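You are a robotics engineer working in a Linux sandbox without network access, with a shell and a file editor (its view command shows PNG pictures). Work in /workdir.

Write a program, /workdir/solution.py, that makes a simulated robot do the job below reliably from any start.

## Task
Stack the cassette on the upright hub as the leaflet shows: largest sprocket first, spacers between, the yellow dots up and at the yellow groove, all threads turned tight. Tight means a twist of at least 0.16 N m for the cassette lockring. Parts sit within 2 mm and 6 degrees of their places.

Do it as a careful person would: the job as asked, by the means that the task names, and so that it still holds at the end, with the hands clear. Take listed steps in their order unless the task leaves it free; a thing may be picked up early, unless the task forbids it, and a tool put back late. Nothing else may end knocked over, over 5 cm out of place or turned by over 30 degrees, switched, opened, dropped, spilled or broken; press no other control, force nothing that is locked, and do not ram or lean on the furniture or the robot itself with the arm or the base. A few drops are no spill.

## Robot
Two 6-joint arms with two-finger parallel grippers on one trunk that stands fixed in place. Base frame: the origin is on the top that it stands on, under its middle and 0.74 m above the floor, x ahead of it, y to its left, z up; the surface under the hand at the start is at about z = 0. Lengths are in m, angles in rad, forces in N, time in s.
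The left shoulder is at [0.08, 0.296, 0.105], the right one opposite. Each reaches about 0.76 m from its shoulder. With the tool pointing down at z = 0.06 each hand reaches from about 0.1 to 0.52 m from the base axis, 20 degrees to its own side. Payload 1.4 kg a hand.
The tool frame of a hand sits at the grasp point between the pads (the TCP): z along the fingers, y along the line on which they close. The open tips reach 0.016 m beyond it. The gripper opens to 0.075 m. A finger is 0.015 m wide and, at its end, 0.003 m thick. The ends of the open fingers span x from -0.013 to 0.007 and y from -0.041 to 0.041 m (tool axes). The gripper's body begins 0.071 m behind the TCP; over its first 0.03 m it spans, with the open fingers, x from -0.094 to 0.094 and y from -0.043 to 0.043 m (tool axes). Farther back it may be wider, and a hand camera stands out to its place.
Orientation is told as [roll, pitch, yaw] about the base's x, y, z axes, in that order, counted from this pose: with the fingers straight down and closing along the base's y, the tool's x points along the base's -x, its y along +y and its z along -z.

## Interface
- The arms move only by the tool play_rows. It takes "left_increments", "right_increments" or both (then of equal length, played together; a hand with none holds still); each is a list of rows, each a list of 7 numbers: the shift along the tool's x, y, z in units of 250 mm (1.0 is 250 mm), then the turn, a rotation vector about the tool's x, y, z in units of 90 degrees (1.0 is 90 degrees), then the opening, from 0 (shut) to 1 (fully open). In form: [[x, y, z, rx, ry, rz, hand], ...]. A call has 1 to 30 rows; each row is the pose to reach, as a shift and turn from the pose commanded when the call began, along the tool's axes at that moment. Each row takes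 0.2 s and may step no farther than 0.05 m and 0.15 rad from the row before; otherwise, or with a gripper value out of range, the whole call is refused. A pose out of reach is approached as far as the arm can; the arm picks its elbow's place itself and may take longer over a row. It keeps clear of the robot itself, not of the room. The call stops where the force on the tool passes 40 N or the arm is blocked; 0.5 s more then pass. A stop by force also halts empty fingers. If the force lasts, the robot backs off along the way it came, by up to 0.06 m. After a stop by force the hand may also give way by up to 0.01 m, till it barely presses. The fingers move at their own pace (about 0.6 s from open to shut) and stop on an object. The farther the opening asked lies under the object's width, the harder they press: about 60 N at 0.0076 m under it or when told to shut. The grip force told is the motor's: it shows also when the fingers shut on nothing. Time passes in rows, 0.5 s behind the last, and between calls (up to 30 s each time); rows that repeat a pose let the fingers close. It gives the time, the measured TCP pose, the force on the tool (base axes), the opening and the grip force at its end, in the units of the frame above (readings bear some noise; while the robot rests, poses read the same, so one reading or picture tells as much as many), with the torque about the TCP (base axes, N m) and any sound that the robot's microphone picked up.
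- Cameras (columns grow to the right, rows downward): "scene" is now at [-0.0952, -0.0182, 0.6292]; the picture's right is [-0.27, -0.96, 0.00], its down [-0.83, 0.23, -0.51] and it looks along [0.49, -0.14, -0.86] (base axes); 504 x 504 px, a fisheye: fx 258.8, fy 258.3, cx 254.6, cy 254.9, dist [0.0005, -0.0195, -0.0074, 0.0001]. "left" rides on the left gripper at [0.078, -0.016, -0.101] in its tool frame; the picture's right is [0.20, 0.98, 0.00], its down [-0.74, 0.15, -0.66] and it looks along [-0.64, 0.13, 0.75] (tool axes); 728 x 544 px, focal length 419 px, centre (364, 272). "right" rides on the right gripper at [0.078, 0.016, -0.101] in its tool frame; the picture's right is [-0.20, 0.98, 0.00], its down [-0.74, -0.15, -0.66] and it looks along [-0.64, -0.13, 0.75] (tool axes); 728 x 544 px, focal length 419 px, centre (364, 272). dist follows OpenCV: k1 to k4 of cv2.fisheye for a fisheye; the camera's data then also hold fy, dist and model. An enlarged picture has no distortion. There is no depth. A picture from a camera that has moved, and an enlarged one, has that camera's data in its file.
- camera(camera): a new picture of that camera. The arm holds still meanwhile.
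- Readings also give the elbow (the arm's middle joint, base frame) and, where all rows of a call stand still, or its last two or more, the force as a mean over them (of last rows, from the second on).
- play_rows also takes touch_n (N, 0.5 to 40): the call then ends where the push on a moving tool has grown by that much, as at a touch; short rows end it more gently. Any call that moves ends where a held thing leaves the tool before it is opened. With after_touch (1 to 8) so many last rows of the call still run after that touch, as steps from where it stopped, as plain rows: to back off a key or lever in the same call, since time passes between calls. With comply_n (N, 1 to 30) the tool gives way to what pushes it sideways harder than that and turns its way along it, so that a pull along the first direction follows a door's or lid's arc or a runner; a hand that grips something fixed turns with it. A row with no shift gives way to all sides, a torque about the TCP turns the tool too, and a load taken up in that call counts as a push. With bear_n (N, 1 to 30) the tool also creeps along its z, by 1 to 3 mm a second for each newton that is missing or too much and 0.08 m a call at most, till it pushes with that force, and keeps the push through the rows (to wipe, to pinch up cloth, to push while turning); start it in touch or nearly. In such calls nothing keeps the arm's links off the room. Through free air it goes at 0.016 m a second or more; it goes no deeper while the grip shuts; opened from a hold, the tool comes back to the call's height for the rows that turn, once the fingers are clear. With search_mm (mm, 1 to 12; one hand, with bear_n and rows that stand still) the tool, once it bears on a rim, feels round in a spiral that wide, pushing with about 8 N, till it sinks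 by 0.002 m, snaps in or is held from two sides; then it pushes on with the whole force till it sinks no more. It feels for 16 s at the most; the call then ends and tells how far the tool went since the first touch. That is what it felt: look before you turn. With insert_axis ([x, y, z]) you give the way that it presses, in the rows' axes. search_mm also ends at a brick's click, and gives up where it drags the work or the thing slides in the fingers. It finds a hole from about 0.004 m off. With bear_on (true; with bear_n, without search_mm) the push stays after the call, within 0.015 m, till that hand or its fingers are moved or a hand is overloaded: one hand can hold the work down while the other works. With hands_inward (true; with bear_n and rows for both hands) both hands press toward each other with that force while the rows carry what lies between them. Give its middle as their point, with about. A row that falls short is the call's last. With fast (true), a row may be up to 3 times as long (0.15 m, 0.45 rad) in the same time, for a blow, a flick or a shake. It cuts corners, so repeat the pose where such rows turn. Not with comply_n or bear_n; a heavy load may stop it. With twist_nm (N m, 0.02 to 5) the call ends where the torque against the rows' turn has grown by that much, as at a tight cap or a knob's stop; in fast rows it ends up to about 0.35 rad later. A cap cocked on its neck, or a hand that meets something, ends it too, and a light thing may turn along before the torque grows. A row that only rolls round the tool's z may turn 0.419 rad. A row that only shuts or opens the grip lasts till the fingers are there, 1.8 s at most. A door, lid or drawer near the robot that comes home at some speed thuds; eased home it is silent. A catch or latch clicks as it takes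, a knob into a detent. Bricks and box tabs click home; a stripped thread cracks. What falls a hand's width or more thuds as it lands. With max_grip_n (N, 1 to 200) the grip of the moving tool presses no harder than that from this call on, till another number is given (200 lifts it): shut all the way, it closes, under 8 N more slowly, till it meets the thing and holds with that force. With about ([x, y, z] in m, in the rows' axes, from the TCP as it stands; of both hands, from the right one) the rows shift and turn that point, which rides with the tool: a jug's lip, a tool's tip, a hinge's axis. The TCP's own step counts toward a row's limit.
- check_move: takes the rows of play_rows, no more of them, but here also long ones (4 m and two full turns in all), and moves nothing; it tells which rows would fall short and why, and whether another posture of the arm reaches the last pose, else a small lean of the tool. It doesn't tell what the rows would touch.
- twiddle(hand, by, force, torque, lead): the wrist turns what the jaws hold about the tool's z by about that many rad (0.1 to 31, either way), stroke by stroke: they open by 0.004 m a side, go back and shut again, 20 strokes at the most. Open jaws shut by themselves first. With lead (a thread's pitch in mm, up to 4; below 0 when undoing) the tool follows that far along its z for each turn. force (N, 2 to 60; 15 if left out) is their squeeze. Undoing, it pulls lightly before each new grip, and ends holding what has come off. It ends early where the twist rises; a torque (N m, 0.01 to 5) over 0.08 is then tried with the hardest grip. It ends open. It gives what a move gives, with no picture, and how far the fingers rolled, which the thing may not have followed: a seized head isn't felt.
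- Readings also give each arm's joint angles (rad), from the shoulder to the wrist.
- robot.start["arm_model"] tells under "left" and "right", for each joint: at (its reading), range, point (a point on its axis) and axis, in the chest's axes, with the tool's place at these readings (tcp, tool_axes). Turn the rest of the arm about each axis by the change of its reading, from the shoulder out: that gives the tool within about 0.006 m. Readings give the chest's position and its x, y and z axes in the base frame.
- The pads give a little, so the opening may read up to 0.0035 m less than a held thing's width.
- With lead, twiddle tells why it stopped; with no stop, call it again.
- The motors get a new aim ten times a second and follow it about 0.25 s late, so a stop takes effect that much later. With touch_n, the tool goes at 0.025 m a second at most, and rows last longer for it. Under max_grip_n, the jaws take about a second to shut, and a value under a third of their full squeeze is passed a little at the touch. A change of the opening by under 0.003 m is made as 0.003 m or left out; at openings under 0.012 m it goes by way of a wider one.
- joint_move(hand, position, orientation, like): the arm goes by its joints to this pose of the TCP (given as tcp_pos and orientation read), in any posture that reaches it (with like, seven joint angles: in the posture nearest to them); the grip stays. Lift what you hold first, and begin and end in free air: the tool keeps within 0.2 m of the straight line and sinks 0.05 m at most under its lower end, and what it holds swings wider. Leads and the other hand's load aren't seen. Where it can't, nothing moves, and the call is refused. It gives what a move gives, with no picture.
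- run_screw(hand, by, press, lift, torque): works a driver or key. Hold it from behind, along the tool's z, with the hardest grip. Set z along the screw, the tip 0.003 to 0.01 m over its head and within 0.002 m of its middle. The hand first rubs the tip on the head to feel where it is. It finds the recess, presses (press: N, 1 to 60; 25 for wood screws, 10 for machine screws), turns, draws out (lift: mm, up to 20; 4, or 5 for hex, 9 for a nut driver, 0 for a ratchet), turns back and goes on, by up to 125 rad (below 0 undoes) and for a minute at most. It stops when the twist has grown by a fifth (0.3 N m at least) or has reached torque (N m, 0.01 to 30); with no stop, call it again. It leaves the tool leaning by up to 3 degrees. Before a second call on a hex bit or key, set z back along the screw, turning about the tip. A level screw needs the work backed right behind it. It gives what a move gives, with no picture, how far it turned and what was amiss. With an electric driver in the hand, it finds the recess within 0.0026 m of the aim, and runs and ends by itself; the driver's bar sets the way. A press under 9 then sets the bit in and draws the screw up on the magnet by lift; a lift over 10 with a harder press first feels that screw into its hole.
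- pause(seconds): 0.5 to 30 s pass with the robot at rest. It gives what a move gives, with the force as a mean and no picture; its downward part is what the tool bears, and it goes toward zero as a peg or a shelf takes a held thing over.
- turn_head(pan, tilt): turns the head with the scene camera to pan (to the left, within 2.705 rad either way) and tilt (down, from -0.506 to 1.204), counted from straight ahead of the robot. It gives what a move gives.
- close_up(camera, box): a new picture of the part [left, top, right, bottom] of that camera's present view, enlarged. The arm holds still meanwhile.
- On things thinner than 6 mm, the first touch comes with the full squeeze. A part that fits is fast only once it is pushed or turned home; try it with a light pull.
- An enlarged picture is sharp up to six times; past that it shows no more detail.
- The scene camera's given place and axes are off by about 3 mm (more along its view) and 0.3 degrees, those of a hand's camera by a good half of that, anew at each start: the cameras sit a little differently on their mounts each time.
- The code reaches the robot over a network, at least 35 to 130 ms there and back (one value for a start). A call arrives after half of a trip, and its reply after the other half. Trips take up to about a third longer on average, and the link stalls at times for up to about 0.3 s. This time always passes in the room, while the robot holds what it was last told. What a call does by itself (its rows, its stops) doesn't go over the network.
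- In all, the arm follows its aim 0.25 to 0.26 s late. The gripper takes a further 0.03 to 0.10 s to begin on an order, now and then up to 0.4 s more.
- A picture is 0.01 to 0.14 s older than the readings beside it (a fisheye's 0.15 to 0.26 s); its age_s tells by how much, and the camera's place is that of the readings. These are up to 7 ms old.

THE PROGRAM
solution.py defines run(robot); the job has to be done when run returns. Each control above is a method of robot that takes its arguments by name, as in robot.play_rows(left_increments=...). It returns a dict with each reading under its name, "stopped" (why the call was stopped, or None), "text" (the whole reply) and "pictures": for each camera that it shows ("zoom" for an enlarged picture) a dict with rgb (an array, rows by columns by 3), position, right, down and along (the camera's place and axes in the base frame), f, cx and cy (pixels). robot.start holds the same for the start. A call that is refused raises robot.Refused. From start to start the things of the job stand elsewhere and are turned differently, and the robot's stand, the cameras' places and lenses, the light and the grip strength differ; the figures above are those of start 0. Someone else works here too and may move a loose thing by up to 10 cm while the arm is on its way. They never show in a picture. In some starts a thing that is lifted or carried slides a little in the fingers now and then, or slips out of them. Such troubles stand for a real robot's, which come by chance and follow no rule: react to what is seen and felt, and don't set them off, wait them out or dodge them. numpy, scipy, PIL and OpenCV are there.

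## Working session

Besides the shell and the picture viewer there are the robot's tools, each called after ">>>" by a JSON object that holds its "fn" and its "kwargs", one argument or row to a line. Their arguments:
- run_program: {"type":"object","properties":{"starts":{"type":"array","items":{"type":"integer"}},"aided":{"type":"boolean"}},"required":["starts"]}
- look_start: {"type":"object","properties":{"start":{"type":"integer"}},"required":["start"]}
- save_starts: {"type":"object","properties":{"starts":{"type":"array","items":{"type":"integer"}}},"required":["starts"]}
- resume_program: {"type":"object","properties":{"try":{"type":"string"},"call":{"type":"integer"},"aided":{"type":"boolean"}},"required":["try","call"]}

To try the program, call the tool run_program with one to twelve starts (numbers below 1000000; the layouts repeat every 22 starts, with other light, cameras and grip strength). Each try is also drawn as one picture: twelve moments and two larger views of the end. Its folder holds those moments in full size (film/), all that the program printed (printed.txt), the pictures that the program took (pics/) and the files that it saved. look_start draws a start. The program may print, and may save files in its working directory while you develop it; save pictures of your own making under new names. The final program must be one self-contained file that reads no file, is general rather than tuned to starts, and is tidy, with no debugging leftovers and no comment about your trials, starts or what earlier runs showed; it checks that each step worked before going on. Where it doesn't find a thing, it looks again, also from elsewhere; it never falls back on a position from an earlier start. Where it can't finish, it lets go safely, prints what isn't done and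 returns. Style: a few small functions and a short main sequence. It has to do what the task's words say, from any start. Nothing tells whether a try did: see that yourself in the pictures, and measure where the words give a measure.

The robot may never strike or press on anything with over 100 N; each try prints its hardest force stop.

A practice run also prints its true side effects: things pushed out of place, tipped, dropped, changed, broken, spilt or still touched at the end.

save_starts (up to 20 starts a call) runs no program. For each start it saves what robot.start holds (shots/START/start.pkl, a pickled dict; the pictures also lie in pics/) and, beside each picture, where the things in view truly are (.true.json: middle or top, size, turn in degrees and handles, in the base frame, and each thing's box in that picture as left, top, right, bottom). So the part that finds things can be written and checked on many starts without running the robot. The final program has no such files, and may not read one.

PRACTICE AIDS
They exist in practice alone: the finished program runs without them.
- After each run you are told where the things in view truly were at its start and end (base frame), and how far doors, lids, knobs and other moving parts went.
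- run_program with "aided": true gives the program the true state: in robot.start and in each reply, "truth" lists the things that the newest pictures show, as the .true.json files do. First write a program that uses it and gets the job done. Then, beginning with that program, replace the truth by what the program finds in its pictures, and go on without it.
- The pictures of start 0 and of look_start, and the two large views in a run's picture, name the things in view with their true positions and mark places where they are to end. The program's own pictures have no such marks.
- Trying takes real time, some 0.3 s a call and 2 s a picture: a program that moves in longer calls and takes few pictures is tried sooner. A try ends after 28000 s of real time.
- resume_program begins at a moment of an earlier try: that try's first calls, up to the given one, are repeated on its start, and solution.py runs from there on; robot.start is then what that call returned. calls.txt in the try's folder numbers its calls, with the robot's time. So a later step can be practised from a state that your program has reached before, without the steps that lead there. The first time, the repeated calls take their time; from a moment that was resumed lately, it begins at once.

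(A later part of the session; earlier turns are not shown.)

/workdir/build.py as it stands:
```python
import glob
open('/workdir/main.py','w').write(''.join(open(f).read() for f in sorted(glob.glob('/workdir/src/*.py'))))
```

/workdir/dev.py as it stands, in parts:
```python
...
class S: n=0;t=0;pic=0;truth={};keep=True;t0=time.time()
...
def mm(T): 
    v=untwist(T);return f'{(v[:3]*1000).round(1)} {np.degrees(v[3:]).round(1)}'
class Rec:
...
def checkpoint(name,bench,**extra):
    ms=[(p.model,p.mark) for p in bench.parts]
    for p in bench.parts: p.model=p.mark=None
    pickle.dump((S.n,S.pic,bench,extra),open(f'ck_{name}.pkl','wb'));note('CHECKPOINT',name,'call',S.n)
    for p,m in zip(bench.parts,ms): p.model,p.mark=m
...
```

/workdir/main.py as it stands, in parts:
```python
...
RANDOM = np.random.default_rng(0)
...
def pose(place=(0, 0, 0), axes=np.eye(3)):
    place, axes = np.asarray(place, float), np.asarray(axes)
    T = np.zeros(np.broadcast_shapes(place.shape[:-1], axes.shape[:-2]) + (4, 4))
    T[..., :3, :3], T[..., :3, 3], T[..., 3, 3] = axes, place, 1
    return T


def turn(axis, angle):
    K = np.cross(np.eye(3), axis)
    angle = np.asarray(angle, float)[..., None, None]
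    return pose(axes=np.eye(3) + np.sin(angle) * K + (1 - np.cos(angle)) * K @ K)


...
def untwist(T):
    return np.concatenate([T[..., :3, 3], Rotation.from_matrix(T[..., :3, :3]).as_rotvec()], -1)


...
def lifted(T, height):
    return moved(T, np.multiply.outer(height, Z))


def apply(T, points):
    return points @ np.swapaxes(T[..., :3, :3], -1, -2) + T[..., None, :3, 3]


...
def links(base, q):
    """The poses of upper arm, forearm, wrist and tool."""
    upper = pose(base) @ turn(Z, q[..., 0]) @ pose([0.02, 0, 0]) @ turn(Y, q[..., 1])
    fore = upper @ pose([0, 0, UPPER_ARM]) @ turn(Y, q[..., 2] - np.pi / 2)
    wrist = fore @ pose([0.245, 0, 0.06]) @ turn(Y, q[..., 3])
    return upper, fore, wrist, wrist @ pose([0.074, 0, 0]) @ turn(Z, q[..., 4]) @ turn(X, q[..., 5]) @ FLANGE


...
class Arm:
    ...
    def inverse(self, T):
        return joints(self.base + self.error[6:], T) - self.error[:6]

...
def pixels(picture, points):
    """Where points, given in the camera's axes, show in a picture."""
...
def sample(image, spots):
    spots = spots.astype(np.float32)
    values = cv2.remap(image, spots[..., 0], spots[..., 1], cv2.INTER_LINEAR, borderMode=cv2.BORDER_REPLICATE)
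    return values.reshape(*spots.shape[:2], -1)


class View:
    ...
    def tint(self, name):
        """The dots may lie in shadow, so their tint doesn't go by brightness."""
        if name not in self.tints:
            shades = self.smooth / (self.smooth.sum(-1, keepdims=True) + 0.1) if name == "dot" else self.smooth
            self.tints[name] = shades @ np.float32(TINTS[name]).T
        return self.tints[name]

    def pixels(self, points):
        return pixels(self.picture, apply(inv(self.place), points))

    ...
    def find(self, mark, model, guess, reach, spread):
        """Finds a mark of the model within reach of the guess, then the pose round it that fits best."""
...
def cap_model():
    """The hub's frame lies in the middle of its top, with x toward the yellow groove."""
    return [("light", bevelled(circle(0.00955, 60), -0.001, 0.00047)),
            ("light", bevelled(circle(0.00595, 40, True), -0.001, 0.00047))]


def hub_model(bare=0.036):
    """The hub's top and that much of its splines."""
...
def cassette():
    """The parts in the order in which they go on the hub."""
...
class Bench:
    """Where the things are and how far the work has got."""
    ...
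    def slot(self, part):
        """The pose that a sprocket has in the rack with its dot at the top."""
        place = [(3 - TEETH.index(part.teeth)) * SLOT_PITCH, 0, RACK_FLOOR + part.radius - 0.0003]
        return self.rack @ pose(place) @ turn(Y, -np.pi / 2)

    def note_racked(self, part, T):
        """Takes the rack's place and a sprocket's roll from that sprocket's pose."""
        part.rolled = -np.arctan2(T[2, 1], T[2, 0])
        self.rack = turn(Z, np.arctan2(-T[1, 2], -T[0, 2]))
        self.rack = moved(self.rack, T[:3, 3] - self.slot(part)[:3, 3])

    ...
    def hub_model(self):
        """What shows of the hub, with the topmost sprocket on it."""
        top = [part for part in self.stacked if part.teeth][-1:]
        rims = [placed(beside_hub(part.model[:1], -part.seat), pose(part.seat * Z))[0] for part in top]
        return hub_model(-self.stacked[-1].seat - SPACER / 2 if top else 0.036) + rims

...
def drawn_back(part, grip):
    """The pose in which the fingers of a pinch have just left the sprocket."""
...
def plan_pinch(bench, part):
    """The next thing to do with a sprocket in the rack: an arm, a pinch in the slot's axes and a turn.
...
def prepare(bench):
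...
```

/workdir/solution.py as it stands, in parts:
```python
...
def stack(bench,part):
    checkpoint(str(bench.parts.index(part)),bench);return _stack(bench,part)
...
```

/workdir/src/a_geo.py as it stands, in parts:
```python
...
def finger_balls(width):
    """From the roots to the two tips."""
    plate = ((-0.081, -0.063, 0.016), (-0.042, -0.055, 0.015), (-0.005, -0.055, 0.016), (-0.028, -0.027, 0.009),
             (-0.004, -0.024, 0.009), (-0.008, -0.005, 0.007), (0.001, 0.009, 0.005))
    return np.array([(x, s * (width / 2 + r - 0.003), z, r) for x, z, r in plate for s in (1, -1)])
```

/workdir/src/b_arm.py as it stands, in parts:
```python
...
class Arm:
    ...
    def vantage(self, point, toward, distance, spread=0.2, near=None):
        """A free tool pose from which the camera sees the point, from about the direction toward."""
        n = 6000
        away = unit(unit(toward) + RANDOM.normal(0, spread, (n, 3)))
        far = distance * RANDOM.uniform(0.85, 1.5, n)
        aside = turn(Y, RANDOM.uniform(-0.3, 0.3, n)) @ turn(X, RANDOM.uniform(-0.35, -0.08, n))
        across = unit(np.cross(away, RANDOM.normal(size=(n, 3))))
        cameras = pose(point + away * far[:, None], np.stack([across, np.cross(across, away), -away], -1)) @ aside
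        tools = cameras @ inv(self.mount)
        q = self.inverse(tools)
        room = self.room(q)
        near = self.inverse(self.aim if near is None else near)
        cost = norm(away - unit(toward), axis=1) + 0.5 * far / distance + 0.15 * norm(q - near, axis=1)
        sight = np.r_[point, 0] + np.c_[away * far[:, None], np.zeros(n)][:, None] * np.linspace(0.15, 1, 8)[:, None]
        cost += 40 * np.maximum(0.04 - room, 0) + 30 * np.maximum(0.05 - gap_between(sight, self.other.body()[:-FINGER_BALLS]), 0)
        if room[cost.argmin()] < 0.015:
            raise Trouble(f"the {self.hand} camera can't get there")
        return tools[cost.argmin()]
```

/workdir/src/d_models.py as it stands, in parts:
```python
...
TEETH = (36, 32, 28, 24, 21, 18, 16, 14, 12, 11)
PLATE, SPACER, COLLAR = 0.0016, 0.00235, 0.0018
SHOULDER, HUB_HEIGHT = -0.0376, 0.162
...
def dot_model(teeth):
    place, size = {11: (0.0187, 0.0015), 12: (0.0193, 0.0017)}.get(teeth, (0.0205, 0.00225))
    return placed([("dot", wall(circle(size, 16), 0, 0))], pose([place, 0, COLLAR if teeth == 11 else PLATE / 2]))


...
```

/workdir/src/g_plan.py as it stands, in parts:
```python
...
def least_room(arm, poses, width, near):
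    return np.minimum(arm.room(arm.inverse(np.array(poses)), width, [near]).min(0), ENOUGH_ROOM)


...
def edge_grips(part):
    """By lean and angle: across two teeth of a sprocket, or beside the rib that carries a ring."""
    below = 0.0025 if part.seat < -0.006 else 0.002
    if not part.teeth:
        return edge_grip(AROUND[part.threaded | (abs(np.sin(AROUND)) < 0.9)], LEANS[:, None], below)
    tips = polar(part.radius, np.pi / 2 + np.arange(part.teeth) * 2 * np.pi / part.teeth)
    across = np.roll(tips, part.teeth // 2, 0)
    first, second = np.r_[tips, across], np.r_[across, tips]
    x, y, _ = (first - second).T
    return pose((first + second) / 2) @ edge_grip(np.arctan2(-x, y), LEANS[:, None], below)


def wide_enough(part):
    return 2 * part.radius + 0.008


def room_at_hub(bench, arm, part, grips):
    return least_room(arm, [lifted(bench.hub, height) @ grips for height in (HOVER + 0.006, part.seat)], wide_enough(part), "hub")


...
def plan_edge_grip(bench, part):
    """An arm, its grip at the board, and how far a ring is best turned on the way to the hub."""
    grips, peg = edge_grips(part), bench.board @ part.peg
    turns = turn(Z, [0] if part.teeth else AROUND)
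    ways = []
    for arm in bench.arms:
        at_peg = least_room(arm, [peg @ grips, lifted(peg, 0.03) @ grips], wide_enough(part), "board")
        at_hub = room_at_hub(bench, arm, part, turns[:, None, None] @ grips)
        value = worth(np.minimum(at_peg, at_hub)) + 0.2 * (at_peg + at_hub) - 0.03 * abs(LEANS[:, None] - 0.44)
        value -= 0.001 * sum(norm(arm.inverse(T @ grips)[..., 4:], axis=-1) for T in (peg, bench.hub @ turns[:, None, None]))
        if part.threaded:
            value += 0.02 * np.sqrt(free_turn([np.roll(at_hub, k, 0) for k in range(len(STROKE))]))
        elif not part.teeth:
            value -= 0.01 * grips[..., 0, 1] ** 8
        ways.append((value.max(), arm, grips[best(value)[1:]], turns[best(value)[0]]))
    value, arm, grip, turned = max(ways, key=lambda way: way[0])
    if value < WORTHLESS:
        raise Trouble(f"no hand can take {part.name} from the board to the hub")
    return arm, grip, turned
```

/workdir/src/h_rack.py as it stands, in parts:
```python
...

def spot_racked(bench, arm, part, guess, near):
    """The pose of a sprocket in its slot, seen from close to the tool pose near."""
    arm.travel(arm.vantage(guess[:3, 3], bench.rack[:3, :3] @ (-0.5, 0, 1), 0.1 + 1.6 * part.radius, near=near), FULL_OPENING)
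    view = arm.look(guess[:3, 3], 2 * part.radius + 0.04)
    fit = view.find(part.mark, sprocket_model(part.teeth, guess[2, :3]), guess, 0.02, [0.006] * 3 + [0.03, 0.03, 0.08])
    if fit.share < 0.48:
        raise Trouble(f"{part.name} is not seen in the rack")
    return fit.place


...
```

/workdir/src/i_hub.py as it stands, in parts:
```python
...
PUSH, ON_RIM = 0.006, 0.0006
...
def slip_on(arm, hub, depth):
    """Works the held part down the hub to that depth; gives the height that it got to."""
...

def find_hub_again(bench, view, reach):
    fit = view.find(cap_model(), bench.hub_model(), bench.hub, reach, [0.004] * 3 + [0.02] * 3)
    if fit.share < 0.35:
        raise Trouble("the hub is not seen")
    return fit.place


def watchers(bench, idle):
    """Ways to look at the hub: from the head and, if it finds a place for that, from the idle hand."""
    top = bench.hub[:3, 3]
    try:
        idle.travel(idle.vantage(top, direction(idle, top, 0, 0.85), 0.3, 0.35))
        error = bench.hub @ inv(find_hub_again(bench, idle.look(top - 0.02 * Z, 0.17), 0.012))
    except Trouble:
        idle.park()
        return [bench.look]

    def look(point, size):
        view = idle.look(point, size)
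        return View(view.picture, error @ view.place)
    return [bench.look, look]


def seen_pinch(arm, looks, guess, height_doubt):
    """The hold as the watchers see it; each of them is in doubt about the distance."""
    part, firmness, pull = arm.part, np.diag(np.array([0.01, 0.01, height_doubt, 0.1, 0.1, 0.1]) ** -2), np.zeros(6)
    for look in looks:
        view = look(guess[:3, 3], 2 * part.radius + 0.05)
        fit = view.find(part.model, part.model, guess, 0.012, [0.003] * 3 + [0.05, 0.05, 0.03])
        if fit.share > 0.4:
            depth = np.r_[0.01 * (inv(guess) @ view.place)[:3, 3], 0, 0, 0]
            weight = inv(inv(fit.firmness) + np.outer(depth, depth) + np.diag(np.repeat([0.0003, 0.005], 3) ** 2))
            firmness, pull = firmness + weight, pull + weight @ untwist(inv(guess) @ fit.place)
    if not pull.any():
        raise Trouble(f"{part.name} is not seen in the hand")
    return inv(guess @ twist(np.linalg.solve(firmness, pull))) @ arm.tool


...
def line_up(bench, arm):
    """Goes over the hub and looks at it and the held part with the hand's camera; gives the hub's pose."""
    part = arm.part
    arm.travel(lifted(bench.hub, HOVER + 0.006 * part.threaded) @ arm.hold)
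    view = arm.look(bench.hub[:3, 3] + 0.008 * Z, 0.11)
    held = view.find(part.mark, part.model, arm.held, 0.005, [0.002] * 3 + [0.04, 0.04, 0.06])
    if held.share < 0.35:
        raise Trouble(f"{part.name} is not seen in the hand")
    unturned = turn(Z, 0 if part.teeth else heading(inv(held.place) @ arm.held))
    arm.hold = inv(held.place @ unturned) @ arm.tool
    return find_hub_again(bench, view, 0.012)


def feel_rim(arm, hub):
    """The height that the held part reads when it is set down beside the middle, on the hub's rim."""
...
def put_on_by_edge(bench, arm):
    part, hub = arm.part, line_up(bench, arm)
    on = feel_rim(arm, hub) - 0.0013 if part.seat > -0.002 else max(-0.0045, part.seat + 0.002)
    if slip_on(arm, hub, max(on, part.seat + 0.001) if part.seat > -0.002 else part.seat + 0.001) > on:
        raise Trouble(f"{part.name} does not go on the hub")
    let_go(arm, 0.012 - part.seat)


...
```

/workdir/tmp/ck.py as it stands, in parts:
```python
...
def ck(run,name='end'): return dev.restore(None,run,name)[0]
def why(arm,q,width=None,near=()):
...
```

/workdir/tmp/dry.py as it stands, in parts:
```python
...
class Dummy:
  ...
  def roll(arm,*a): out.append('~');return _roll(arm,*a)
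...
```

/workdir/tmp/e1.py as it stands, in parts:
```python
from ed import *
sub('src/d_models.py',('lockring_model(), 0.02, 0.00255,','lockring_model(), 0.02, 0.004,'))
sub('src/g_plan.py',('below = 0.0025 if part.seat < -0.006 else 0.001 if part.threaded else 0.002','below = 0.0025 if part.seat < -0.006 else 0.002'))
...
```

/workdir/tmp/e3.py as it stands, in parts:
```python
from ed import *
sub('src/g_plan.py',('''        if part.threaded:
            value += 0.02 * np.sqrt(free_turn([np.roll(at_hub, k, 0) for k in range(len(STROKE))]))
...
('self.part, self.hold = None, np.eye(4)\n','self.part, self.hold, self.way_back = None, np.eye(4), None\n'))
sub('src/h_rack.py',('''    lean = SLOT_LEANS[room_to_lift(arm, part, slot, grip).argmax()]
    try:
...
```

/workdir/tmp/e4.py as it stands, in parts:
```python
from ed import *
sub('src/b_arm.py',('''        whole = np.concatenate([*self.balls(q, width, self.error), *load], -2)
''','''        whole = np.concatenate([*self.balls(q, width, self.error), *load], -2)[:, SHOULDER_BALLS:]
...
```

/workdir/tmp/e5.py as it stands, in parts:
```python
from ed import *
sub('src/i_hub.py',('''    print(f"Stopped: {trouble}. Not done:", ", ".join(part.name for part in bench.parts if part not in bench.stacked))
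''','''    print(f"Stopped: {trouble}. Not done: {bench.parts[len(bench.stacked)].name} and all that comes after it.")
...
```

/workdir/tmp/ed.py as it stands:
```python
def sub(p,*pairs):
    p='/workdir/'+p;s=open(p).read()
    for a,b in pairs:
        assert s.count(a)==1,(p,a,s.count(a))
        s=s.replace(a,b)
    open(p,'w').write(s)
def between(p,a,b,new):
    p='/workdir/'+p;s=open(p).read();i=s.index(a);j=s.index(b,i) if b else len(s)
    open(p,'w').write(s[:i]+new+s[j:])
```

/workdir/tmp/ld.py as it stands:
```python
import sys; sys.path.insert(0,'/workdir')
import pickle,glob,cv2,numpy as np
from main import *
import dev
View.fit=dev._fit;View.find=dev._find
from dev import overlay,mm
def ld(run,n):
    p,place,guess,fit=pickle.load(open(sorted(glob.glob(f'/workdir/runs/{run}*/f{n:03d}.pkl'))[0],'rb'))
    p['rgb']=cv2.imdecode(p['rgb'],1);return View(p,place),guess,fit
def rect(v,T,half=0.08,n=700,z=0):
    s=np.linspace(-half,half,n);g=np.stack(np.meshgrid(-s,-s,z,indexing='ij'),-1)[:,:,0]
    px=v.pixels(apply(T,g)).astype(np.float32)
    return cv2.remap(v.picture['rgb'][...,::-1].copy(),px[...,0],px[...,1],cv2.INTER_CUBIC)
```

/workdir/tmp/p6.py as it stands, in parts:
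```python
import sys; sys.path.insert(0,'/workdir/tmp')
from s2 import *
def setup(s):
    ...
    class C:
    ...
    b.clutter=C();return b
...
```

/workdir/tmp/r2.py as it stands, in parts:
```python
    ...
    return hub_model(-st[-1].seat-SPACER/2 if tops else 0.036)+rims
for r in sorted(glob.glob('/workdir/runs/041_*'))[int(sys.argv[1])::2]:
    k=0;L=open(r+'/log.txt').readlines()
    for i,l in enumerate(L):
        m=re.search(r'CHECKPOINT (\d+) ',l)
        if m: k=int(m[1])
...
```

```bash
cd /workdir; python3 - <<'E'
import sys;sys.path.insert(0,'tmp')
from ed import *
sub('src/a_geo.py',('(-0.005, -0.055, 0.016)','(-0.005, -0.055, 0.0185)'))
E
python3 build.py; grep -B5 -A1 "touches something" runs/041_start125/log.txt runs/041_start128/log.txt -h | cut -c1-190; grep -h "lift_from_slot [lr]" runs/041_*/log.txt | sed 's/.*lift_from_slot//' | awk '{$1=$1};1' | sed 's/P \[[^]]*\]//' | python3 -c "
import sys,re,numpy as np
A=np.array([[float(x) for x in re.findall(r'-?\d+\.\d*',l)] for l in sys.stdin]);np.set_printoptions(precision=1,suppress=True,linewidth=200)
print(np.percentile(A,[0,10,50,90,100],axis=0))"; python3 -W ignore tmp/p7.py
```

```text
[49 114s 173r] plan 36 right from -50 tip -5 side 1 turn 0 rolled -129.0 0.3
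[53 131s 192r] f013 spot_racked share 0.76 off [0.7 5.5 2.8] [-2.2 -1.  -6.6] at [351.6 158.7  87.6]
[53 131s 192r] plan 36 right from -50 tip -20 side 1 turn 0 rolled -135.6 0.3
[55 133s 196r] f014 spot_racked share 0.68 off [ 0.4 -0.6  0.3] [-1.8 -1.9 -0.1] at [351.3 158.7  86.9]
[60 143s 207r] pinch_racked right P [365.7 127.5 153.2] lag [ 0.9 -0.9  0.2] [ 0.  -0.1 -0.2] F [5.1, 3.7, 1.8] w 1.1 57.9
[61 145s 212r]   ?? trouble ('the right hand touches something',) ['settle', 'lift_from_slot', 'fetch_racked']
[71 167s 245r] plan 36 right from -50 tip -20 side 1 turn 0 rolled -135.7 0.3
--
[32 72s 87r] pinch_racked left P [451.7  23.3 138. ] lag [ 0.1  0.1 -0.3] [-0.  0. -0.] F [1.3, 0.0, 0.9] w 1.1 50.0
[35 76s 97r] roll_in_slot left P [454.3  24.3 170.4] lag [ 1.6 -1.   2.4] [-0.5 -1.   0.1] F [1.3, -1.7, 0.1] w 20.2 0.0
[35 76s 98r] plan 36 right from -10 tip -70 side -1 turn 0 rolled -9.8 0.3
[40 92s 116r] f012 spot_racked share 0.72 off [ 5.8 -0.3  0.2] [ 1.3 -1.5 -3. ] at [450.5 -26.3  87.2]
[45 99s 126r] pinch_racked right P [450.8 -87.2 124.5] lag [-0.4 -0.8  0.2] [0.1 0.2 0. ] F [-0.7, 0.4, -0.9] w 0.8 50.1
[47 102s 134r]   ?? trouble ('the right hand touches something',) ['settle', 'lift_from_slot', 'fetch_racked']
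[57 123s 165r] plan 36 right from -15 tip -75 side -1 turn 0 rolled -12.8 0.3
[[-1.8 -4.1 -6.6 -1.5 -0.2 -0.5 -4.1 -3.4 -3.5  0.6  0.1]
 [-0.9 -1.4 -4.1 -0.5 -0.1 -0.3 -1.3 -1.2 -2.2  0.7 50. ]
 [-0.3  0.  -1.6  0.   0.2  0.  -0.2  0.2 -1.   0.8 54. ]
 [ 0.4  1.  -0.4  0.3  0.8  0.1  2.6  1.6  0.9  1.1 60.1]
 [ 6.   1.9  0.5  1.1  1.3  0.2  5.2  4.3  2.4  1.5 60.4]]
0 -6 r25/9 r25/13 r25/17 r25/20 r25/20 r25/20 r25/20 r25/20 r25/20 r25/20 r25/20 r25/20 r30/20 5.4
0 6 r25/9 r25/13 r25/17 r25/20 r25/20 r25/20 r25/20 r25/20 r25/20 l25/20 r25/20 r25/20 r30/20 5.0
1 -6 r25/9 r25/13 r25/17 r25/20 r20/20 r25/20 r25/20 r25/10 r25/20 r25/20 r25/20 r25/20 r25/20 4.3
1 6 r25/9 r25/13 r25/17 r25/20 r20/20 r25/20 r25/20 r25/9 r25/20 r25/20 r25/20 r25/20 r25/20 4.3
2 -6 r25/9 r25/13 r25/17 r25/20 r25/20 r25/20 r25/20 l25/20 r25/20 r25/20 r25/20 r20/14 r30/20 5.5
2 6 r25/9 r25/13 r25/17 r25/20 r25/20 r25/20 r25/20 l25/20 r25/20 r25/20 r25/20 r25/19 r30/20 5.7
3 -6 r25/9 r25/13 r25/17 r25/20 r25/20 r25/20 r25/20 r30/20 r25/20 r25/20 r25/20 r25/20 r25/20 6.7
3 6 r25/9 r25/13 r25/17 r25/20 r25/20 r25/20 r25/20 r30/20 r25/20 r25/20 r25/20 r25/20 r25/20 8.1
4 -6 r25/9 r25/13 r25/17 r25/20 r25/20 r25/20 r25/20 r30/13 r25/20 r25/20 r25/20 r25/20 r25/20 5.5
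4 6 r25/9 r25/13 r25/17 r25/20 r25/20 r25/20 r25/20 r15/14 r25/20 r25/20 r25/20 r25/20 r25/20 5.1
5 -6 r25/9 r25/13 r25/17 r25/20 r20/19 r25/20 r25/20 l25/20 r25/20 r25/20 r25/20 r25/20 r25/20 6.3
5 6 r25/9 r25/13 r25/17 r25/20 r20/19 r25/20 r25/20 l25/20 r25/20 r25/20 r25/20 r25/20 r25/20 5.8
6 -6 r25/9 r25/13 r25/17 r25/20 r25/20 r25/20 r25/20 r25/20 r25/20 r25/20 r25/20 r25/20 r25/20 5.8
6 6 r25/9 r25/13 r25/17 r25/20 r25/20 r25/20 r25/20 r25/20 r25/20 r25/20 r25/20 r25/20 r25/20 5.4
7 -6 r25/9 r25/13 r25/17 r25/20 r30/5 r25/20 r25/20 r10/4 r25/20 r25/20 r25/20 r25/20 r25/20 5.2
7 6 r25/9 r25/13 r25/17 r25/20 r30/5 r25/20 r25/20 r8/4 r25/20 r25/20 r25/20 r25/20 r25/20 4.7
8 -6 r25/9 r25/13 r25/17 r25/20 r25/20 r25/20 r25/20 r25/20 r25/20 r25/20 r25/20 r25/20 r25/20 5.5
8 6 r25/9 r25/13 r25/17 r25/20 r25/20 r25/20 r25/20 r25/20 r25/20 r25/20 r25/20 r25/20 r25/20 5.0
9 -6 l25/9 l25/13 r30/17 r30/20 l25/20 l25/20 r30/20 l25/20 r30/20 l25/20 r30/20 l25/20 r30/20 5.1
9 6 l25/9 l25/13 r30/17 r30/20 l25/20 l25/20 r30/20 l25/20 r30/20 l25/20 r30/20 l25/20 r35/18 4.9
10 -6 r25/9 r25/13 r25/17 r25/20 r25/20 r25/20 r25/20 r10/6 r25/20 r25/20 r25/20 r25/20 r25/20 4.4
10 6 r25/9 r25/13 r25/17 r25/20 r25/20 r25/20 r25/20 r25/6 r25/20 r25/20 r25/20 r25/20 r25/20 4.5
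11 -6 r25/9 r25/13 r25/17 r25/20 r25/20 r25/20 r25/20 r30/20 r25/20 r25/20 r25/20 r25/20 r25/20 6.1
11 6 r25/9 r25/13 r25/17 r25/20 r25/20 r25/20 r25/20 r30/20 r25/20 r25/20 r25/20 r25/20 r25/20 6.2
12 -6 r25/9 r25/13 r25/17 r25/20 r25/20 r25/20 r25/20 r35/20 r25/20 r25/20 r25/20 r25/20 r25/20 5.1
12 6 r25/9 r25/13 r25/17 r25/20 r25/20 r25/20 r25/20 r35/20 r25/20 r25/20 r25/20 r25/20 r25/20 5.1
13 -6 r25/9 r25/13 r25/17 r25/20 r25/20 r25/20 r25/20 r25/6 r25/20 r25/20 r25/20 r25/20 r25/20 4.6
13 6 r25/9 r25/13 r25/17 r25/20 r25/20 r25/20 r25/20 r25/5 r25/20 r25/18 r25/20 r25/20 r25/20 5.0
14 -6 r25/9 r25/13 r25/17 r25/20 r25/20 r25/20 r25/20 r25/20 r25/20 r25/20 r25/20 r25/20 r25/20 4.9
14 6 r25/9 r25/13 r25/17 r25/20 r25/20 r25/20 r25/20 r25/20 r25/20 r25/20 r25/20 r25/20 r25/20 4.6
15 -6 r25/9 r25/13 r25/17 r25/20 r25/20 r25/20 r25/20 r25/20 r25/20 r25/20 r25/20 r25/20 r25/20 5.8
15 6 r25/9 r25/13 r25/17 r25/20 r25/20 r25/20 r25/20 r25/20 r25/20 r25/20 r25/20 r25/20 r25/20 6.0
16 -6 r25/9 r25/13 r25/17 r25/20 r25/20 r25/20 r25/20 r25/20 r25/20 r25/20 r30/20 r25/20 r25/20 4.1
16 6 r25/9 r25/13 r25/17 r25/20 r25/20 r25/20 r25/20 r25/20 r25/20 r25/20 r30/20 r25/20 r25/20 4.4
17 -6 r25/9 r25/13 r25/17 r25/20 r25/20 r25/20 r25/20 r35/14 r25/20 l25/20 r25/20 r25/20 r30/20 5.5
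17 6 r25/9 r25/13 r25/17 r25/20 r25/20 r25/20 r25/20 r35/14 r25/20 l25/20 r25/20 r25/20 r30/20 5.5
18 -6 r25/9 r25/13 r25/17 r25/20 r25/18 r25/20 r25/20 r25/9 r25/20 r25/20 r25/20 r25/20 r25/20 4.3
18 6 r25/9 r25/13 r25/17 r25/20 r25/18 r25/20 r25/20 r20/7 r25/20 r25/20 r25/20 r25/20 r25/20 4.3
19 -6 r25/9 r25/13 r25/17 r25/20 r25/20 r25/20 r25/20 r25/20 r25/20 r25/20 r25/20 r25/20 r25/20 4.6
19 6 r25/9 r25/13 r25/17 r25/20 r25/20 r25/20 r25/20 r25/20 r25/20 r25/20 r25/20 r25/20 r25/20 4.4
20 -6 r25/9 r25/13 r25/17 r25/20 r25/18 r25/20 r25/20 l25/20 r25/20 l30/17 r25/20 r25/11 r30/20 5.2
20 6 r25/9 r25/13 r25/17 r25/20 r25/18 r25/20 r25/20 l25/20 r25/20 l30/18 r25/20 r25/14 r30/20 5.4
21 -6 r25/9 r25/13 r25/17 r25/20 r20/20 r25/20 r25/20 l30/20 r25/20 r25/20 r25/20 r25/20 r25/20 4.7
21 6 r25/9 r25/13 r25/17 r25/20 r20/20 r25/20 r25/20 l35/19 r25/20 r25/20 r25/20 r25/20 r25/20 4.7
```

```bash
cd /workdir; python3 - <<'E'
import sys;sys.path.insert(0,'tmp')
from ed import *
sub('src/g_plan.py',('''    across = np.roll(tips, part.teeth // 2, 0)
    first, second = np.r_[tips, across], np.r_[across, tips]
''','''    steps = [step for step in range(part.teeth) if abs(step - part.teeth / 2) <= 1]
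    first, second = np.tile(tips, (len(steps), 1)), np.concatenate([np.roll(tips, step, 0) for step in steps])
'''),
('''        elif not part.teeth:
            value -= 0.01 * grips[..., 0, 1] ** 8
''','''        elif part.teeth:
            value -= 0.5 * norm((grips @ pose(0.012 * Z))[..., :2, 3], axis=-1)
        else:
            value -= 0.01 * grips[..., 0, 1] ** 8
'''))
E
python3 build.py; cat > tmp/p9.py <<'E'
import sys; sys.path.insert(0,'/workdir/tmp')
from p6 import *
from ck import why
for s in (1,4,7,10,13,17,18):
  for j6 in (-6,6):
    b=setup(s)
    for a in b.arms: a.error[5]=np.radians(j6);a.error[3]=np.radians(-1)
    b.racked=[];b.stacked=b.parts[:14];part=b.parts[14]
    arm,grip,T=plan_edge_grip(b,part);peg=b.board@part.peg
    print(s,j6,(peg[:2,3]*1000).round(),arm.hand,'lean',round(np.degrees(np.arcsin(-grip[2,0]))),'off',round(norm((grip@pose(.012*Z))[:2,3])*1000),np.degrees(arm.inverse(peg@grip)).round(),why(arm,arm.inverse(peg@grip),wide_enough(part),['board'])[1][:2],round(room_at_hub(b,arm,part,grip)*1000,1))
E
python3 -W ignore tmp/p9.py
```

```text
1 -6 [ 180. -340.] right lean -25 off 2 [-54.  -5. 139.  66.  16.  43.] [('fing/upper', 10.3), ('fing/foot', 16.3)] 20.0
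1 6 [ 180. -340.] right lean 15 off 8 [-17. -36. 148.  57.   9. -44.] [('fing/upper', 7.7), ('cam/upper', 10.0)] 20.0
4 -6 [ 191. -361.] right lean 30 off 2 [ -42.  -18.  140.   74.   26. -115.] [('play', 12.7), ('fing/upper', 12.8)] 20.0
4 6 [ 191. -361.] right lean 25 off 5 [ -41.  -24.  143.   68.   24. -110.] [('fing/upper', 14.8), ('fing/room', 25.1)] 20.0
7 -6 [ 188. -321.] right lean 20 off 8 [ -7. -41. 150.  55. -11.  37.] [('hand/upper', 10.9), ('fing/upper', 14.1)] 6.6
7 6 [ 188. -321.] right lean 15 off 8 [ -8. -35. 147.  58.  11. -51.] [('fing/upper', 6.3), ('hand/upper', 13.6)] 20.0
10 -6 [ 177. -354.] right lean 10 off 1 [-20. -32. 146.  60.   7. -39.] [('cam/upper', 5.7), ('fing/upper', 8.0)] 10.2
10 6 [ 177. -354.] right lean 10 off 8 [-20. -30. 145.  57.   5. -37.] [('cam/upper', 6.9), ('fing/upper', 17.7)] 9.4
13 -6 [ 181. -279.] left lean 45 off 5 [-73.  46.  69.  26. -22.  29.] [('fing/room', 25.3), ('cam/room', 30.4)] 20.0
13 6 [ 181. -279.] left lean 45 off 5 [-73.  46.  69.  26. -22.  17.] [('fing/room', 25.3), ('cam/room', 30.4)] 20.0
17 -6 [ 284. -101.] right lean 40 off 5 [ 32. -15. 143.  17.  21. -21.] [('fing/hub', 21.4), ('fing/room', 25.3)] 20.0
17 6 [ 284. -101.] right lean 40 off 5 [ 32. -15. 143.  17.  21. -33.] [('fing/hub', 21.4), ('fing/room', 25.3)] 20.0
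18 -6 [ 169. -358.] right lean -25 off 2 [-61.  -4. 138.  67.  15.  40.] [('fing/foot', 9.1), ('fing/upper', 11.9)] 20.0
18 6 [ 169. -358.] right lean 10 off 8 [-22. -32. 146.  59.   6. -45.] [('fing/upper', 5.9), ('hand/upper', 14.4)] 9.4
```

```bash
cd /workdir; python3 - <<'E'
import sys;sys.path.insert(0,'tmp')
from ed import *
sub('src/b_arm.py',('turn(Y, RANDOM.uniform(-0.3, 0.3, n)) @ turn(X, RANDOM.uniform(-0.35, -0.08, n))','turn(Y, RANDOM.uniform(-0.08, 0.08, n)) @ turn(X, RANDOM.uniform(-0.32, -0.18, n))'),
('''A free tool pose from which the camera sees the point, from about the direction toward.''','''A free tool pose from which the camera sees the point between the fingers, from about the direction toward.'''))
sub('src/g_plan.py',('least_room(arm, [peg @ grips, lifted(peg, 0.03) @ grips], wide_enough(part), "board")','least_room(arm, [lifted(peg, height) @ grips for height in (0, 0.015, 0.03)], wide_enough(part), "board")'))
sub('src/h_rack.py',('''def spot_racked(''','''def by_dot(view, part, T):
    """A sprocket's rim fits as well a tooth farther round; its dot tells which turn is right."""
    turns = T @ turn(Z, np.array([0, 1, -1]) * 2 * np.pi / part.teeth)
    return turns[np.argmax([view.fit(part.mark, turned, [0.0005] * 6).share for turned in turns] - np.array([0, 0.3, 0.3]))]


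def spot_racked('''),
('[0.006] * 3 + [0.03, 0.03, 0.08])','[0.006] * 3 + [0.03, 0.03, 0.15])'),
('''is not seen in the rack")
    return fit.place''','''is not seen in the rack")
    return by_dot(view, part, fit.place)'''))
sub('src/i_hub.py',('''    fit = view.find(cap_model(), bench.hub_model(), bench.hub, reach, [0.004] * 3 + [0.02] * 3)
    if fit.share < 0.35:''','''    model = bench.hub_model()
    fit = view.find(model, model, bench.hub, 0.012, [0.004] * 3 + [0.02] * 3)
    if fit.share < 0.28:'''),
('def find_hub_again(bench, view, reach):','def find_hub_again(bench, view):'),
('idle.look(top - 0.02 * Z, 0.17), 0.012))','idle.look(top - 0.02 * Z, 0.17)))'),
('return find_hub_again(bench, view, 0.012)','return find_hub_again(bench, view)'),
('weight @ untwist(inv(guess) @ fit.place)','weight @ untwist(inv(guess) @ by_dot(view, part, fit.place))'),
('''    on = feel_rim(arm, hub) - 0.0013 if part.seat > -0.002 else max(-0.0045, part.seat + 0.002)
    if slip_on(arm, hub, max(on, part.seat + 0.001) if part.seat > -0.002 else part.seat + 0.001) > on:
''','''    rim = feel_rim(arm, hub) if part.seat > -0.008 else ON_RIM
    on = rim - np.clip(-0.4 * part.seat, 0.0013, 0.0045)
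    if slip_on(arm, hub, min(on, rim + part.seat)) > on:
'''))
E
python3 build.py; cat > tmp/r4.py <<'E'
from ld import *
import re,sys
P=cassette()
for r in sorted(glob.glob('/workdir/runs/041_*'))[int(sys.argv[1])::2]:
    k=0;L=open(r+'/log.txt').readlines();run=r.split('/')[-1];sh=[];out=[]
    class B: hub_model=Bench.hub_model
    for i,l in enumerate(L):
        m=re.search(r'CHECKPOINT (\d+) ',l)
        if m: k=int(m[1])
        m=re.search(r'f(\d+) (\w+) share ([\d.]+)',l)
        if not m: continue
        if m[2]=='find_hub_again' and (k>=13 or k%2):
            v,g,old=ld(run,int(m[1]));b=B();b.stacked=P[:k];M=b.hub_model();f=v.find(M,M,g,0.012,[0.004]*3+[0.02]*3)
            d=norm((f.place-old)[:3,3])*1000
            if d>0.5 or f.share<.42: print(r[-3:],m[1],P[k].name,m[3],round(f.share,2),mm(inv(old)@f.place))
        if m[2] in('seen_pinch','spot_racked') and float(m[3])>.45:
            v,g,old=ld(run,int(m[1]));p=P[k]
            s=[round(v.fit(p.mark,T,[0.0005]*6).share,1) for T in old@turn(Z,np.array([0,1,-1])*2*np.pi/p.teeth)]
            if s[0]<.7 or max(s[1:])>.4: out.append((m[1],m[2][:4],*map(float,s)))
    print(r[-3:],out)
E
cd tmp; (python3 r4.py 0 > o1.txt &  python3 r4.py 1 > o2.txt; wait); cat o1.txt o2.txt
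```

```text
110 074 the 14 tooth sprocket 0.46 0.5 [-0.1 -0.3 -0.5] [ 1.2 -0.5  0.1]
110 []
115 [('067', 'seen', 0.6, 0.0, 0.0), ('068', 'seen', 0.6, 0.0, 0.0)]
123 082 the 14 tooth sprocket 0.38 0.37 [-0.   0.   0.1] [ 0.  -0.2  0. ]
123 []
126 112 the 12 tooth sprocket 0.49 0.51 [-0.7  1.3 -1.4] [-1.   2.4  0.7]
126 [('028', 'seen', 0.6, 0.0, 0.0), ('090', 'spot', 0.6, 0.0, 0.0), ('092', 'spot', 0.4, 0.1, 0.0)]
111 084 the 14 tooth sprocket 0.39 0.4 [-0.1 -0.  -0.1] [ 0.1 -0.1 -0. ]
111 [('072', 'spot', 0.6, 0.0, 0.0), ('074', 'spot', 0.6, 0.1, 0.0)]
119 092 the 12 tooth sprocket 0.45 0.47 [ 0.2 -0.3  0.4] [-0.6 -0.7  0.4]
119 []
125 [('013', 'spot', 0.5, 0.2, 0.6)]
128 [('079', 'seen', 0.0, 0.0, 0.0)]
```

```bash
cd /workdir; python3 - <<'E'
import sys;sys.path.insert(0,'tmp')
from ed import *
sub('src/h_rack.py',('''    return turns[np.argmax([view.fit(part.mark, turned, [0.0005] * 6).share for turned in turns] - np.array([0, 0.3, 0.3]))]
''','''    yellow = sample(view.tint("dot"), view.pixels(apply(turns, np.array([(DOT_RADIUS, 0, PLATE / 2)]))))
    return turns[np.argmax(yellow.ravel() - [0, 0.08, 0.08])]
'''))
sub('src/d_models.py',('.get(teeth, (0.0205, 0.00225))','.get(teeth, (DOT_RADIUS, 0.00225))'),('PLATE, SPACER, COLLAR = 0.0016, 0.00235, 0.0018','PLATE, SPACER, COLLAR, DOT_RADIUS = 0.0016, 0.00235, 0.0018, 0.0205'))
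E
python3 build.py; cat > tmp/r4.py <<'E'
from ld import *
import re,sys
P=cassette()
for r in sorted(glob.glob('/workdir/runs/041_*')):
    k=0;L=open(r+'/log.txt').readlines();run=r.split('/')[-1];sh=[];out=[]
    for i,l in enumerate(L):
        m=re.search(r'CHECKPOINT (\d+) ',l)
        if m: k=int(m[1])
        m=re.search(r'f(\d+) (\w+) share ([\d.]+)',l)
        if m and m[2] in('seen_pinch','spot_racked') and float(m[3])>.45:
            view,g,T=ld(run,int(m[1]));part=P[k]
            turns = T @ turn(Z, np.array([0, 1, -1]) * 2 * np.pi / part.teeth)
            s=sample(view.tint("dot"), view.pixels(apply(turns, np.array([(DOT_RADIUS, 0, PLATE / 2)])))).ravel().round(2)
            if s[0]<max(s[1:])+.11: out.append((m[1],m[2][:4],str(s)))
    print(r[-3:],out)
E
cd tmp; python3 r4.py
cat > sol_one.py <<'E'
import sys; sys.path.insert(0,'/workdir')
from dev import *
_l=main.lift_from_slot
def lift(*a):
    S.verbose=True
    try: return _l(*a)
    finally: S.verbose=False
main.lift_from_slot=lift
def run(robot):
    robot=Rec(robot);bench=Bench(robot)
    prepare(bench)
    for part in bench.parts[:1]:
        checkpoint(str(bench.parts.index(part)),bench)
        main.stack(bench,part)
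E
cp sol_one.py ../solution.py
```

```text
110 []
111 []
115 [('067', 'seen', '[0.11 0.02 0.02]')]
119 []
123 []
125 []
126 []
128 [('079', 'seen', '[0.01 0.02 0.02]')]
```

>>> {"fn": "run_program", "kwargs": {
  "starts": [125,128]
}}

```text
start 125: the program crashed; ended at 251 s after 88 calls; force stops 0; side effects: none; picture: runs/042_start125/film.png
truly, at the start (base frame, m): thirty six tooth sprocket middle [0.35, 0.157, 0.086], turned 108.0 degrees; sprocket spacer middle [0.379, -0.174, 0.027], turned -92.0 degrees; thirty two tooth sprocket middle [0.314, 0.145, 0.078], turned 108.0 degrees; sprocket spacer middle [0.376, -0.246, 0.027], turned -92.0 degrees; twenty eight tooth sprocket middle [0.277, 0.133, 0.07], turned 109.0 degrees; sprocket spacer middle [0.373, -0.318, 0.027], turned -92.0 degrees; twenty four tooth sprocket middle [0.241, 0.121, 0.062], turned 108.0 degrees; sprocket spacer middle [0.371, -0.39, 0.027], turned -92.0 degrees; twenty one tooth sprocket middle [0.204, 0.109, 0.056], turned 108.0 degrees; sprocket spacer middle [0.368, -0.462, 0.027], turned -92.0 degrees; eighteen tooth sprocket middle [0.168, 0.097, 0.05], turned 108.0 degrees; sixteen tooth sprocket middle [0.132, 0.085, 0.046], turned 108.0 degrees; fourteen tooth sprocket middle [0.227, -0.18, 0.025], turned -92.0 degrees; twelve tooth sprocket middle [0.223, -0.27, 0.025], turned -92.0 degrees; sprocket spacer middle [0.299, -0.423, 0.027], turned -92.0 degrees; eleven tooth sprocket middle [0.22, -0.355, 0.026], turned -92.0 degrees
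truly, at the end (base frame, m): thirty six tooth sprocket middle [0.351, 0.156, 0.087], turned -69.0 degrees; thirty two tooth sprocket middle [0.314, 0.146, 0.078], turned 109.0 degrees; twenty eight tooth sprocket middle [0.277, 0.134, 0.07], turned 109.0 degrees; twenty four tooth sprocket middle [0.241, 0.122, 0.062], turned 109.0 degrees; twenty one tooth sprocket middle [0.204, 0.108, 0.057], turned 109.0 degrees; eighteen tooth sprocket middle [0.168, 0.096, 0.051], turned 109.0 degrees; sprocket spacer middle [0.308, -0.207, 0.027], turned -92.0 degrees; sixteen tooth sprocket middle [0.132, 0.084, 0.047], turned 109.0 degrees; fourteen tooth sprocket middle [0.227, -0.18, 0.025], turned -92.0 degrees; twelve tooth sprocket middle [0.223, -0.27, 0.025], turned -92.0 degrees; cassette lockring middle [0.217, -0.44, 0.025], turned -92.0 degrees; sprocket board middle [0.24, 0.121, 0.014], turned -71.0 degrees; bronze sleeve middle [0.3, 0.425, 0.053], turned -90.0 degrees; red pedal body middle [0.375, 0.425, 0.06], turned -90.0 degrees; right pedal board middle [0.28, 0.425, 0.021], turned -90.0 degrees; cassette leaflet middle [0.55, -0.147, 0.133], turned -85.0 degrees
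Traceback (most recent call last):
  File "solution.py", line 14, in run
    main.stack(bench,part)
    ~~~~~~~~~~^^^^^^^^^^^^
  File "/workdir/main.py", line 1423, in stack
    arm = retry(4, lambda: fetch(bench, part), lambda: start_over(bench))
  File "/workdir/main.py", line 26, in retry
    return step()
  File "/workdir/main.py", line 1423, in <lambda>
    arm = retry(4, lambda: fetch(bench, part), lambda: start_over(bench))
                           ~~~~~^^^^^^^^^^^^^
  File "/workdir/main.py", line 1158, in fetch_racked
    slot = pinch_racked(arm, part, seen @ turn(Z, -part.rolled), grip)
  File "/workdir/dev.py", line 66, in g
    t=time.time();r=f(*a,**k)
                    ~^^^^^^^^
  File "/workdir/main.py", line 1117, in pinch_racked
    arm.travel(slot @ drawn_back(part, grip), PINCH_OPENING)
    ~~~~~~~~~~^^^^^^^^^^^^^^^^^^^^^^^^^^^^^^^^^^^^^^^^^^^^^^
  File "/workdir/main.py", line 373, in travel
    way = self.route(self.inverse(self.aim), self.inverse(T))
  File "/workdir/main.py", line 368, in route
    raise Trouble(f"the {self.hand} arm finds no free way")
main.Trouble: the right arm finds no free way

start 128: the program ran to its end; ended at 169 s after 75 calls; force stops 0; side effects: none; picture: runs/042_start128/film.png
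truly, at the start (base frame, m): thirty six tooth sprocket middle [0.452, -0.024, 0.086], turned 93.0 degrees; sprocket spacer middle [0.319, -0.333, 0.027], turned -85.0 degrees; thirty two tooth sprocket middle [0.414, -0.026, 0.078], turned 93.0 degrees; sprocket spacer middle [0.325, -0.405, 0.027], turned -85.0 degrees; twenty eight tooth sprocket middle [0.376, -0.028, 0.07], turned 93.0 degrees; sprocket spacer middle [0.331, -0.476, 0.027], turned -85.0 degrees; twenty four tooth sprocket middle [0.338, -0.03, 0.062], turned 93.0 degrees; sprocket spacer middle [0.337, -0.548, 0.027], turned -85.0 degrees; twenty one tooth sprocket middle [0.299, -0.032, 0.056], turned 93.0 degrees; sprocket spacer middle [0.344, -0.62, 0.027], turned -85.0 degrees; eighteen tooth sprocket middle [0.261, -0.034, 0.05], turned 93.0 degrees; sprocket spacer middle [0.252, -0.375, 0.027], turned -85.0 degrees; sixteen tooth sprocket middle [0.223, -0.036, 0.046], turned 93.0 degrees; sprocket spacer middle [0.258, -0.447, 0.027], turned -85.0 degrees; fourteen tooth sprocket middle [0.169, -0.358, 0.025], turned -85.0 degrees; sprocket spacer middle [0.265, -0.518, 0.027], turned -85.0 degrees
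truly, at the end (base frame, m): thirty six tooth sprocket middle [0.31, -0.185, 0.126], turned -90.0 degrees; sprocket spacer middle [0.319, -0.333, 0.027], turned -85.0 degrees; thirty two tooth sprocket middle [0.414, -0.026, 0.078], turned 93.0 degrees; twenty eight tooth sprocket middle [0.376, -0.028, 0.07], turned 93.0 degrees; twenty four tooth sprocket middle [0.338, -0.03, 0.062], turned 93.0 degrees; twenty one tooth sprocket middle [0.299, -0.033, 0.057], turned 93.0 degrees; eighteen tooth sprocket middle [0.261, -0.034, 0.051], turned 93.0 degrees; sixteen tooth sprocket middle [0.223, -0.036, 0.047], turned 93.0 degrees; fourteen tooth sprocket middle [0.169, -0.358, 0.025], turned -85.0 degrees; twelve tooth sprocket middle [0.176, -0.448, 0.025], turned -85.0 degrees; eleven tooth sprocket middle [0.183, -0.532, 0.026], turned -85.0 degrees
```

```bash
cd /workdir; tail -n +13 runs/042_start125/log.txt | cut -c1-175; echo; grep "lift\|plan\|pinch_r" runs/042_start128/log.txt | cut -c1-175
```

```text
[26 66s 40r] CHECKPOINT 0 call 26
[26 66s 40r] plan 36 left from 85 tip 10 side -1 turn -80 rolled 0.0 0.2
[28 72s 44r] f011 spot_racked share 0.84 off [-2.6 -1.1 -7.2] [-0.9  1.4  0.1] at [351.8 162.7  83.9]
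[33 82s 51r] pinch_racked left P [344.7 189.4 145.2] lag [-0.   0.5  0. ] [-0.  -0.  -0.1] F [0.2, -1.0, -0.8] w 1.1 57.6
[36 88s 59r] roll_in_slot left P [379.6  80.9 134.4] lag [ 0.2 -1.   2.1] [-0.2  0.1 -0. ] F [-2.7, 3.1, -2.9] w 20.0 0.1
[36 88s 60r] plan 36 left from 65 tip 50 side -1 turn -50 rolled -79.9 0.2
[38 95s 64r] f012 spot_racked share 0.82 off [-2.5  1.5 -0.5] [-2.3  0.4  2.6] at [351.4 165.5  84.9]
[43 105s 72r] pinch_racked left P [333. 224. 130.] lag [0.  0.2 0. ] [-0.   0.  -0.1] F [-1.0, -0.4, -0.3] w 0.9 58.1
[46 111s 79r] roll_in_slot left P [353.5 170.7 187.9] lag [ 0.2 -0.2 -0. ] [-0.2 -0.  -0.2] F [-1.8, 0.6, -1.3] w 19.8 0.1
[46 111s 80r] plan 36 right from -40 tip -40 side 1 turn 0 rolled -127.3 0.2
[50 127s 88r] f013 spot_racked share 0.41 off [1.9 9.  2. ] [-0.8 -1.3  7.4] at [351.6 158.3  90.9]
[50 127s 88r]   ?? trouble ('the 36 tooth sprocket is not seen in the rack',) ['spot_racked', 'fetch_racked', 'stack', 'run']
[59 147s 100r] plan 36 right from -45 tip -15 side 1 turn 0 rolled -127.3 0.2
[62 161s 108r] f014 spot_racked share 0.77 off [ 0.3  3.4 -5.2] [-2.2 -1.2 -4.8] at [350.3 160.9  88.9]
[62 161s 108r] plan 36 right from -50 tip -5 side 1 turn 0 rolled -132.1 0.2
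[64 163s 110r] f015 spot_racked share 0.81 off [ 1.8  1.2 -2. ] [-1.6 -2.   0.1] at [352.9 159.6  88.7]
[64 163s 118r]   ?? trouble ('the right arm finds no free way',) ['route', 'travel', 'pinch_racked', 'fetch_racked']
[73 192s 133r] plan 36 right from -45 tip -15 side 1 turn 0 rolled -132.0 0.2
[76 207s 140r] f016 spot_racked share 0.75 off [ 0.6  3.5 -5.9] [-2.2 -1.4 -0. ] at [351.1 160.7  88.6]
[76 207s 149r]   ?? trouble ('the right arm finds no free way',) ['route', 'travel', 'pinch_racked', 'fetch_racked']
[85 236s 164r] plan 36 right from -45 tip -15 side 1 turn 0 rolled -132.0 0.2
[88 251s 172r] f017 spot_racked share 0.86 off [ 1.1  3.8 -6.3] [-2.  -1.5  0.2] at [351.7 160.3  88.5]
[88 251s 180r]   ?? trouble ('the right arm finds no free way',) ['route', 'travel', 'pinch_racked', 'fetch_racked']

[26 61s 37r] plan 36 left from 40 tip 40 side -1 turn -10 rolled 0.0 0.2
[33 73s 45r] pinch_racked left P [452.6  25.3 139.9] lag [ 0.2  0.4 -0.2] [ 0.2  0.1 -0. ] F [-2.3, 0.2, -1.5] w 1.1 50.0
[36 77s 50r] plan 36 right from -10 tip -70 side -1 turn 0 rolled -10.2 0.2
[40 92s 58r] plan 36 right from -15 tip -75 side -1 turn 0 rolled -13.3 0.2
[47 102s 66r] pinch_racked right P [456.7 -87.6 117.4] lag [-0.3  0.3  0.1] [-0.  -0.   0.1] F [-0.9, 1.0, 0.4] w 1.1 50.0
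[48 103s 68r]    lift_from_slot/g right P [445.9 -90.4 132. ] lag [ 1.  -2.2 -6.3] [-0.9  0.6 -0.1] F [3.6, 0.0, 0.2] w 1.1 50.1
[50 105s 72r] lift_from_slot right P [443.6 -87.4 138.9] lag [-0.9 -2.3 -6.7] [-1.1  0.6 -0.1] F [-2.7, -1.3, -2.6] w 1.1 49.6
```

```bash
cd /workdir/tmp; cat > r5.py <<'E'
from ck import *
b=ck('042_start125','0');part=b.parts[0];part.rolled=np.radians(-132)
L,R=b.arms
L.told=links(L.base,np.array(PARKED['left'],float))[-1]
class RB: pass
def setq(a,q):
    T=links(a.base,np.array(q,float))[-1];a.told=T;a.reply=dict(a.reply);a.reply[a.hand+'_tcp_pos']=T[:3,3];a.reply[a.hand+'_orientation']=Rotation.from_matrix((T@DOWN)[:3,:3]).as_euler('xyz')
setq(L,PARKED['left'])
arm,grip,ang=plan_pinch(b,part)
v,g,seen=ld('042_start125',17);
print('planned',why(arm,arm.inverse(b.slot(part)@drawn_back(part,grip)),.02,[part.name]),why(arm,arm.inverse(b.slot(part)@grip),.02,[part.name]))
b.note_racked(part,seen);slot=seen@turn(Z,-part.rolled);arm.opening=.02;arm.reply['right_gripper_width']=.075
for T in (slot@drawn_back(part,grip),slot@grip):
    q=arm.inverse(T);print(np.degrees(q).round(),why(arm,q),why(arm,q,.02))
E
python3 -W ignore r5.py
```

```text
planned (24.9, [('play', 24.9), ('fing/the 32 tooth sprocket', 39.7), ('upper/room', 64.9), ('cam/clutter', 66.9)]) (21.6, [('fing/the 32 tooth sprocket', 21.6), ('cam/clutter', 39.5), ('hand/the 36 tooth sprocket', 60.2), ('fing/the 28 tooth sprocket', 62.9)])
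[ 47.  55.  14.  86.  38. -51.] (-10.0, [('play', -10.5), ('fing/the 32 tooth sprocket', 28.4), ('fing/the 36 tooth sprocket', 31.4), ('fing/the 28 tooth sprocket', 52.8)]) (-10.0, [('play', -10.5), ('fing/the 36 tooth sprocket', 11.4), ('fing/the 32 tooth sprocket', 32.8), ('cam/clutter', 61.8)])
[ 48.  52.  24.  77.  38. -50.] (4.1, [('fing/the 32 tooth sprocket', 4.1), ('play', 16.2), ('fing/the 36 tooth sprocket', 30.9), ('cam/clutter', 40.5)]) (3.5, [('fing/the 36 tooth sprocket', 3.5), ('play', 16.2), ('fing/the 32 tooth sprocket', 24.3), ('cam/clutter', 40.5)])
```

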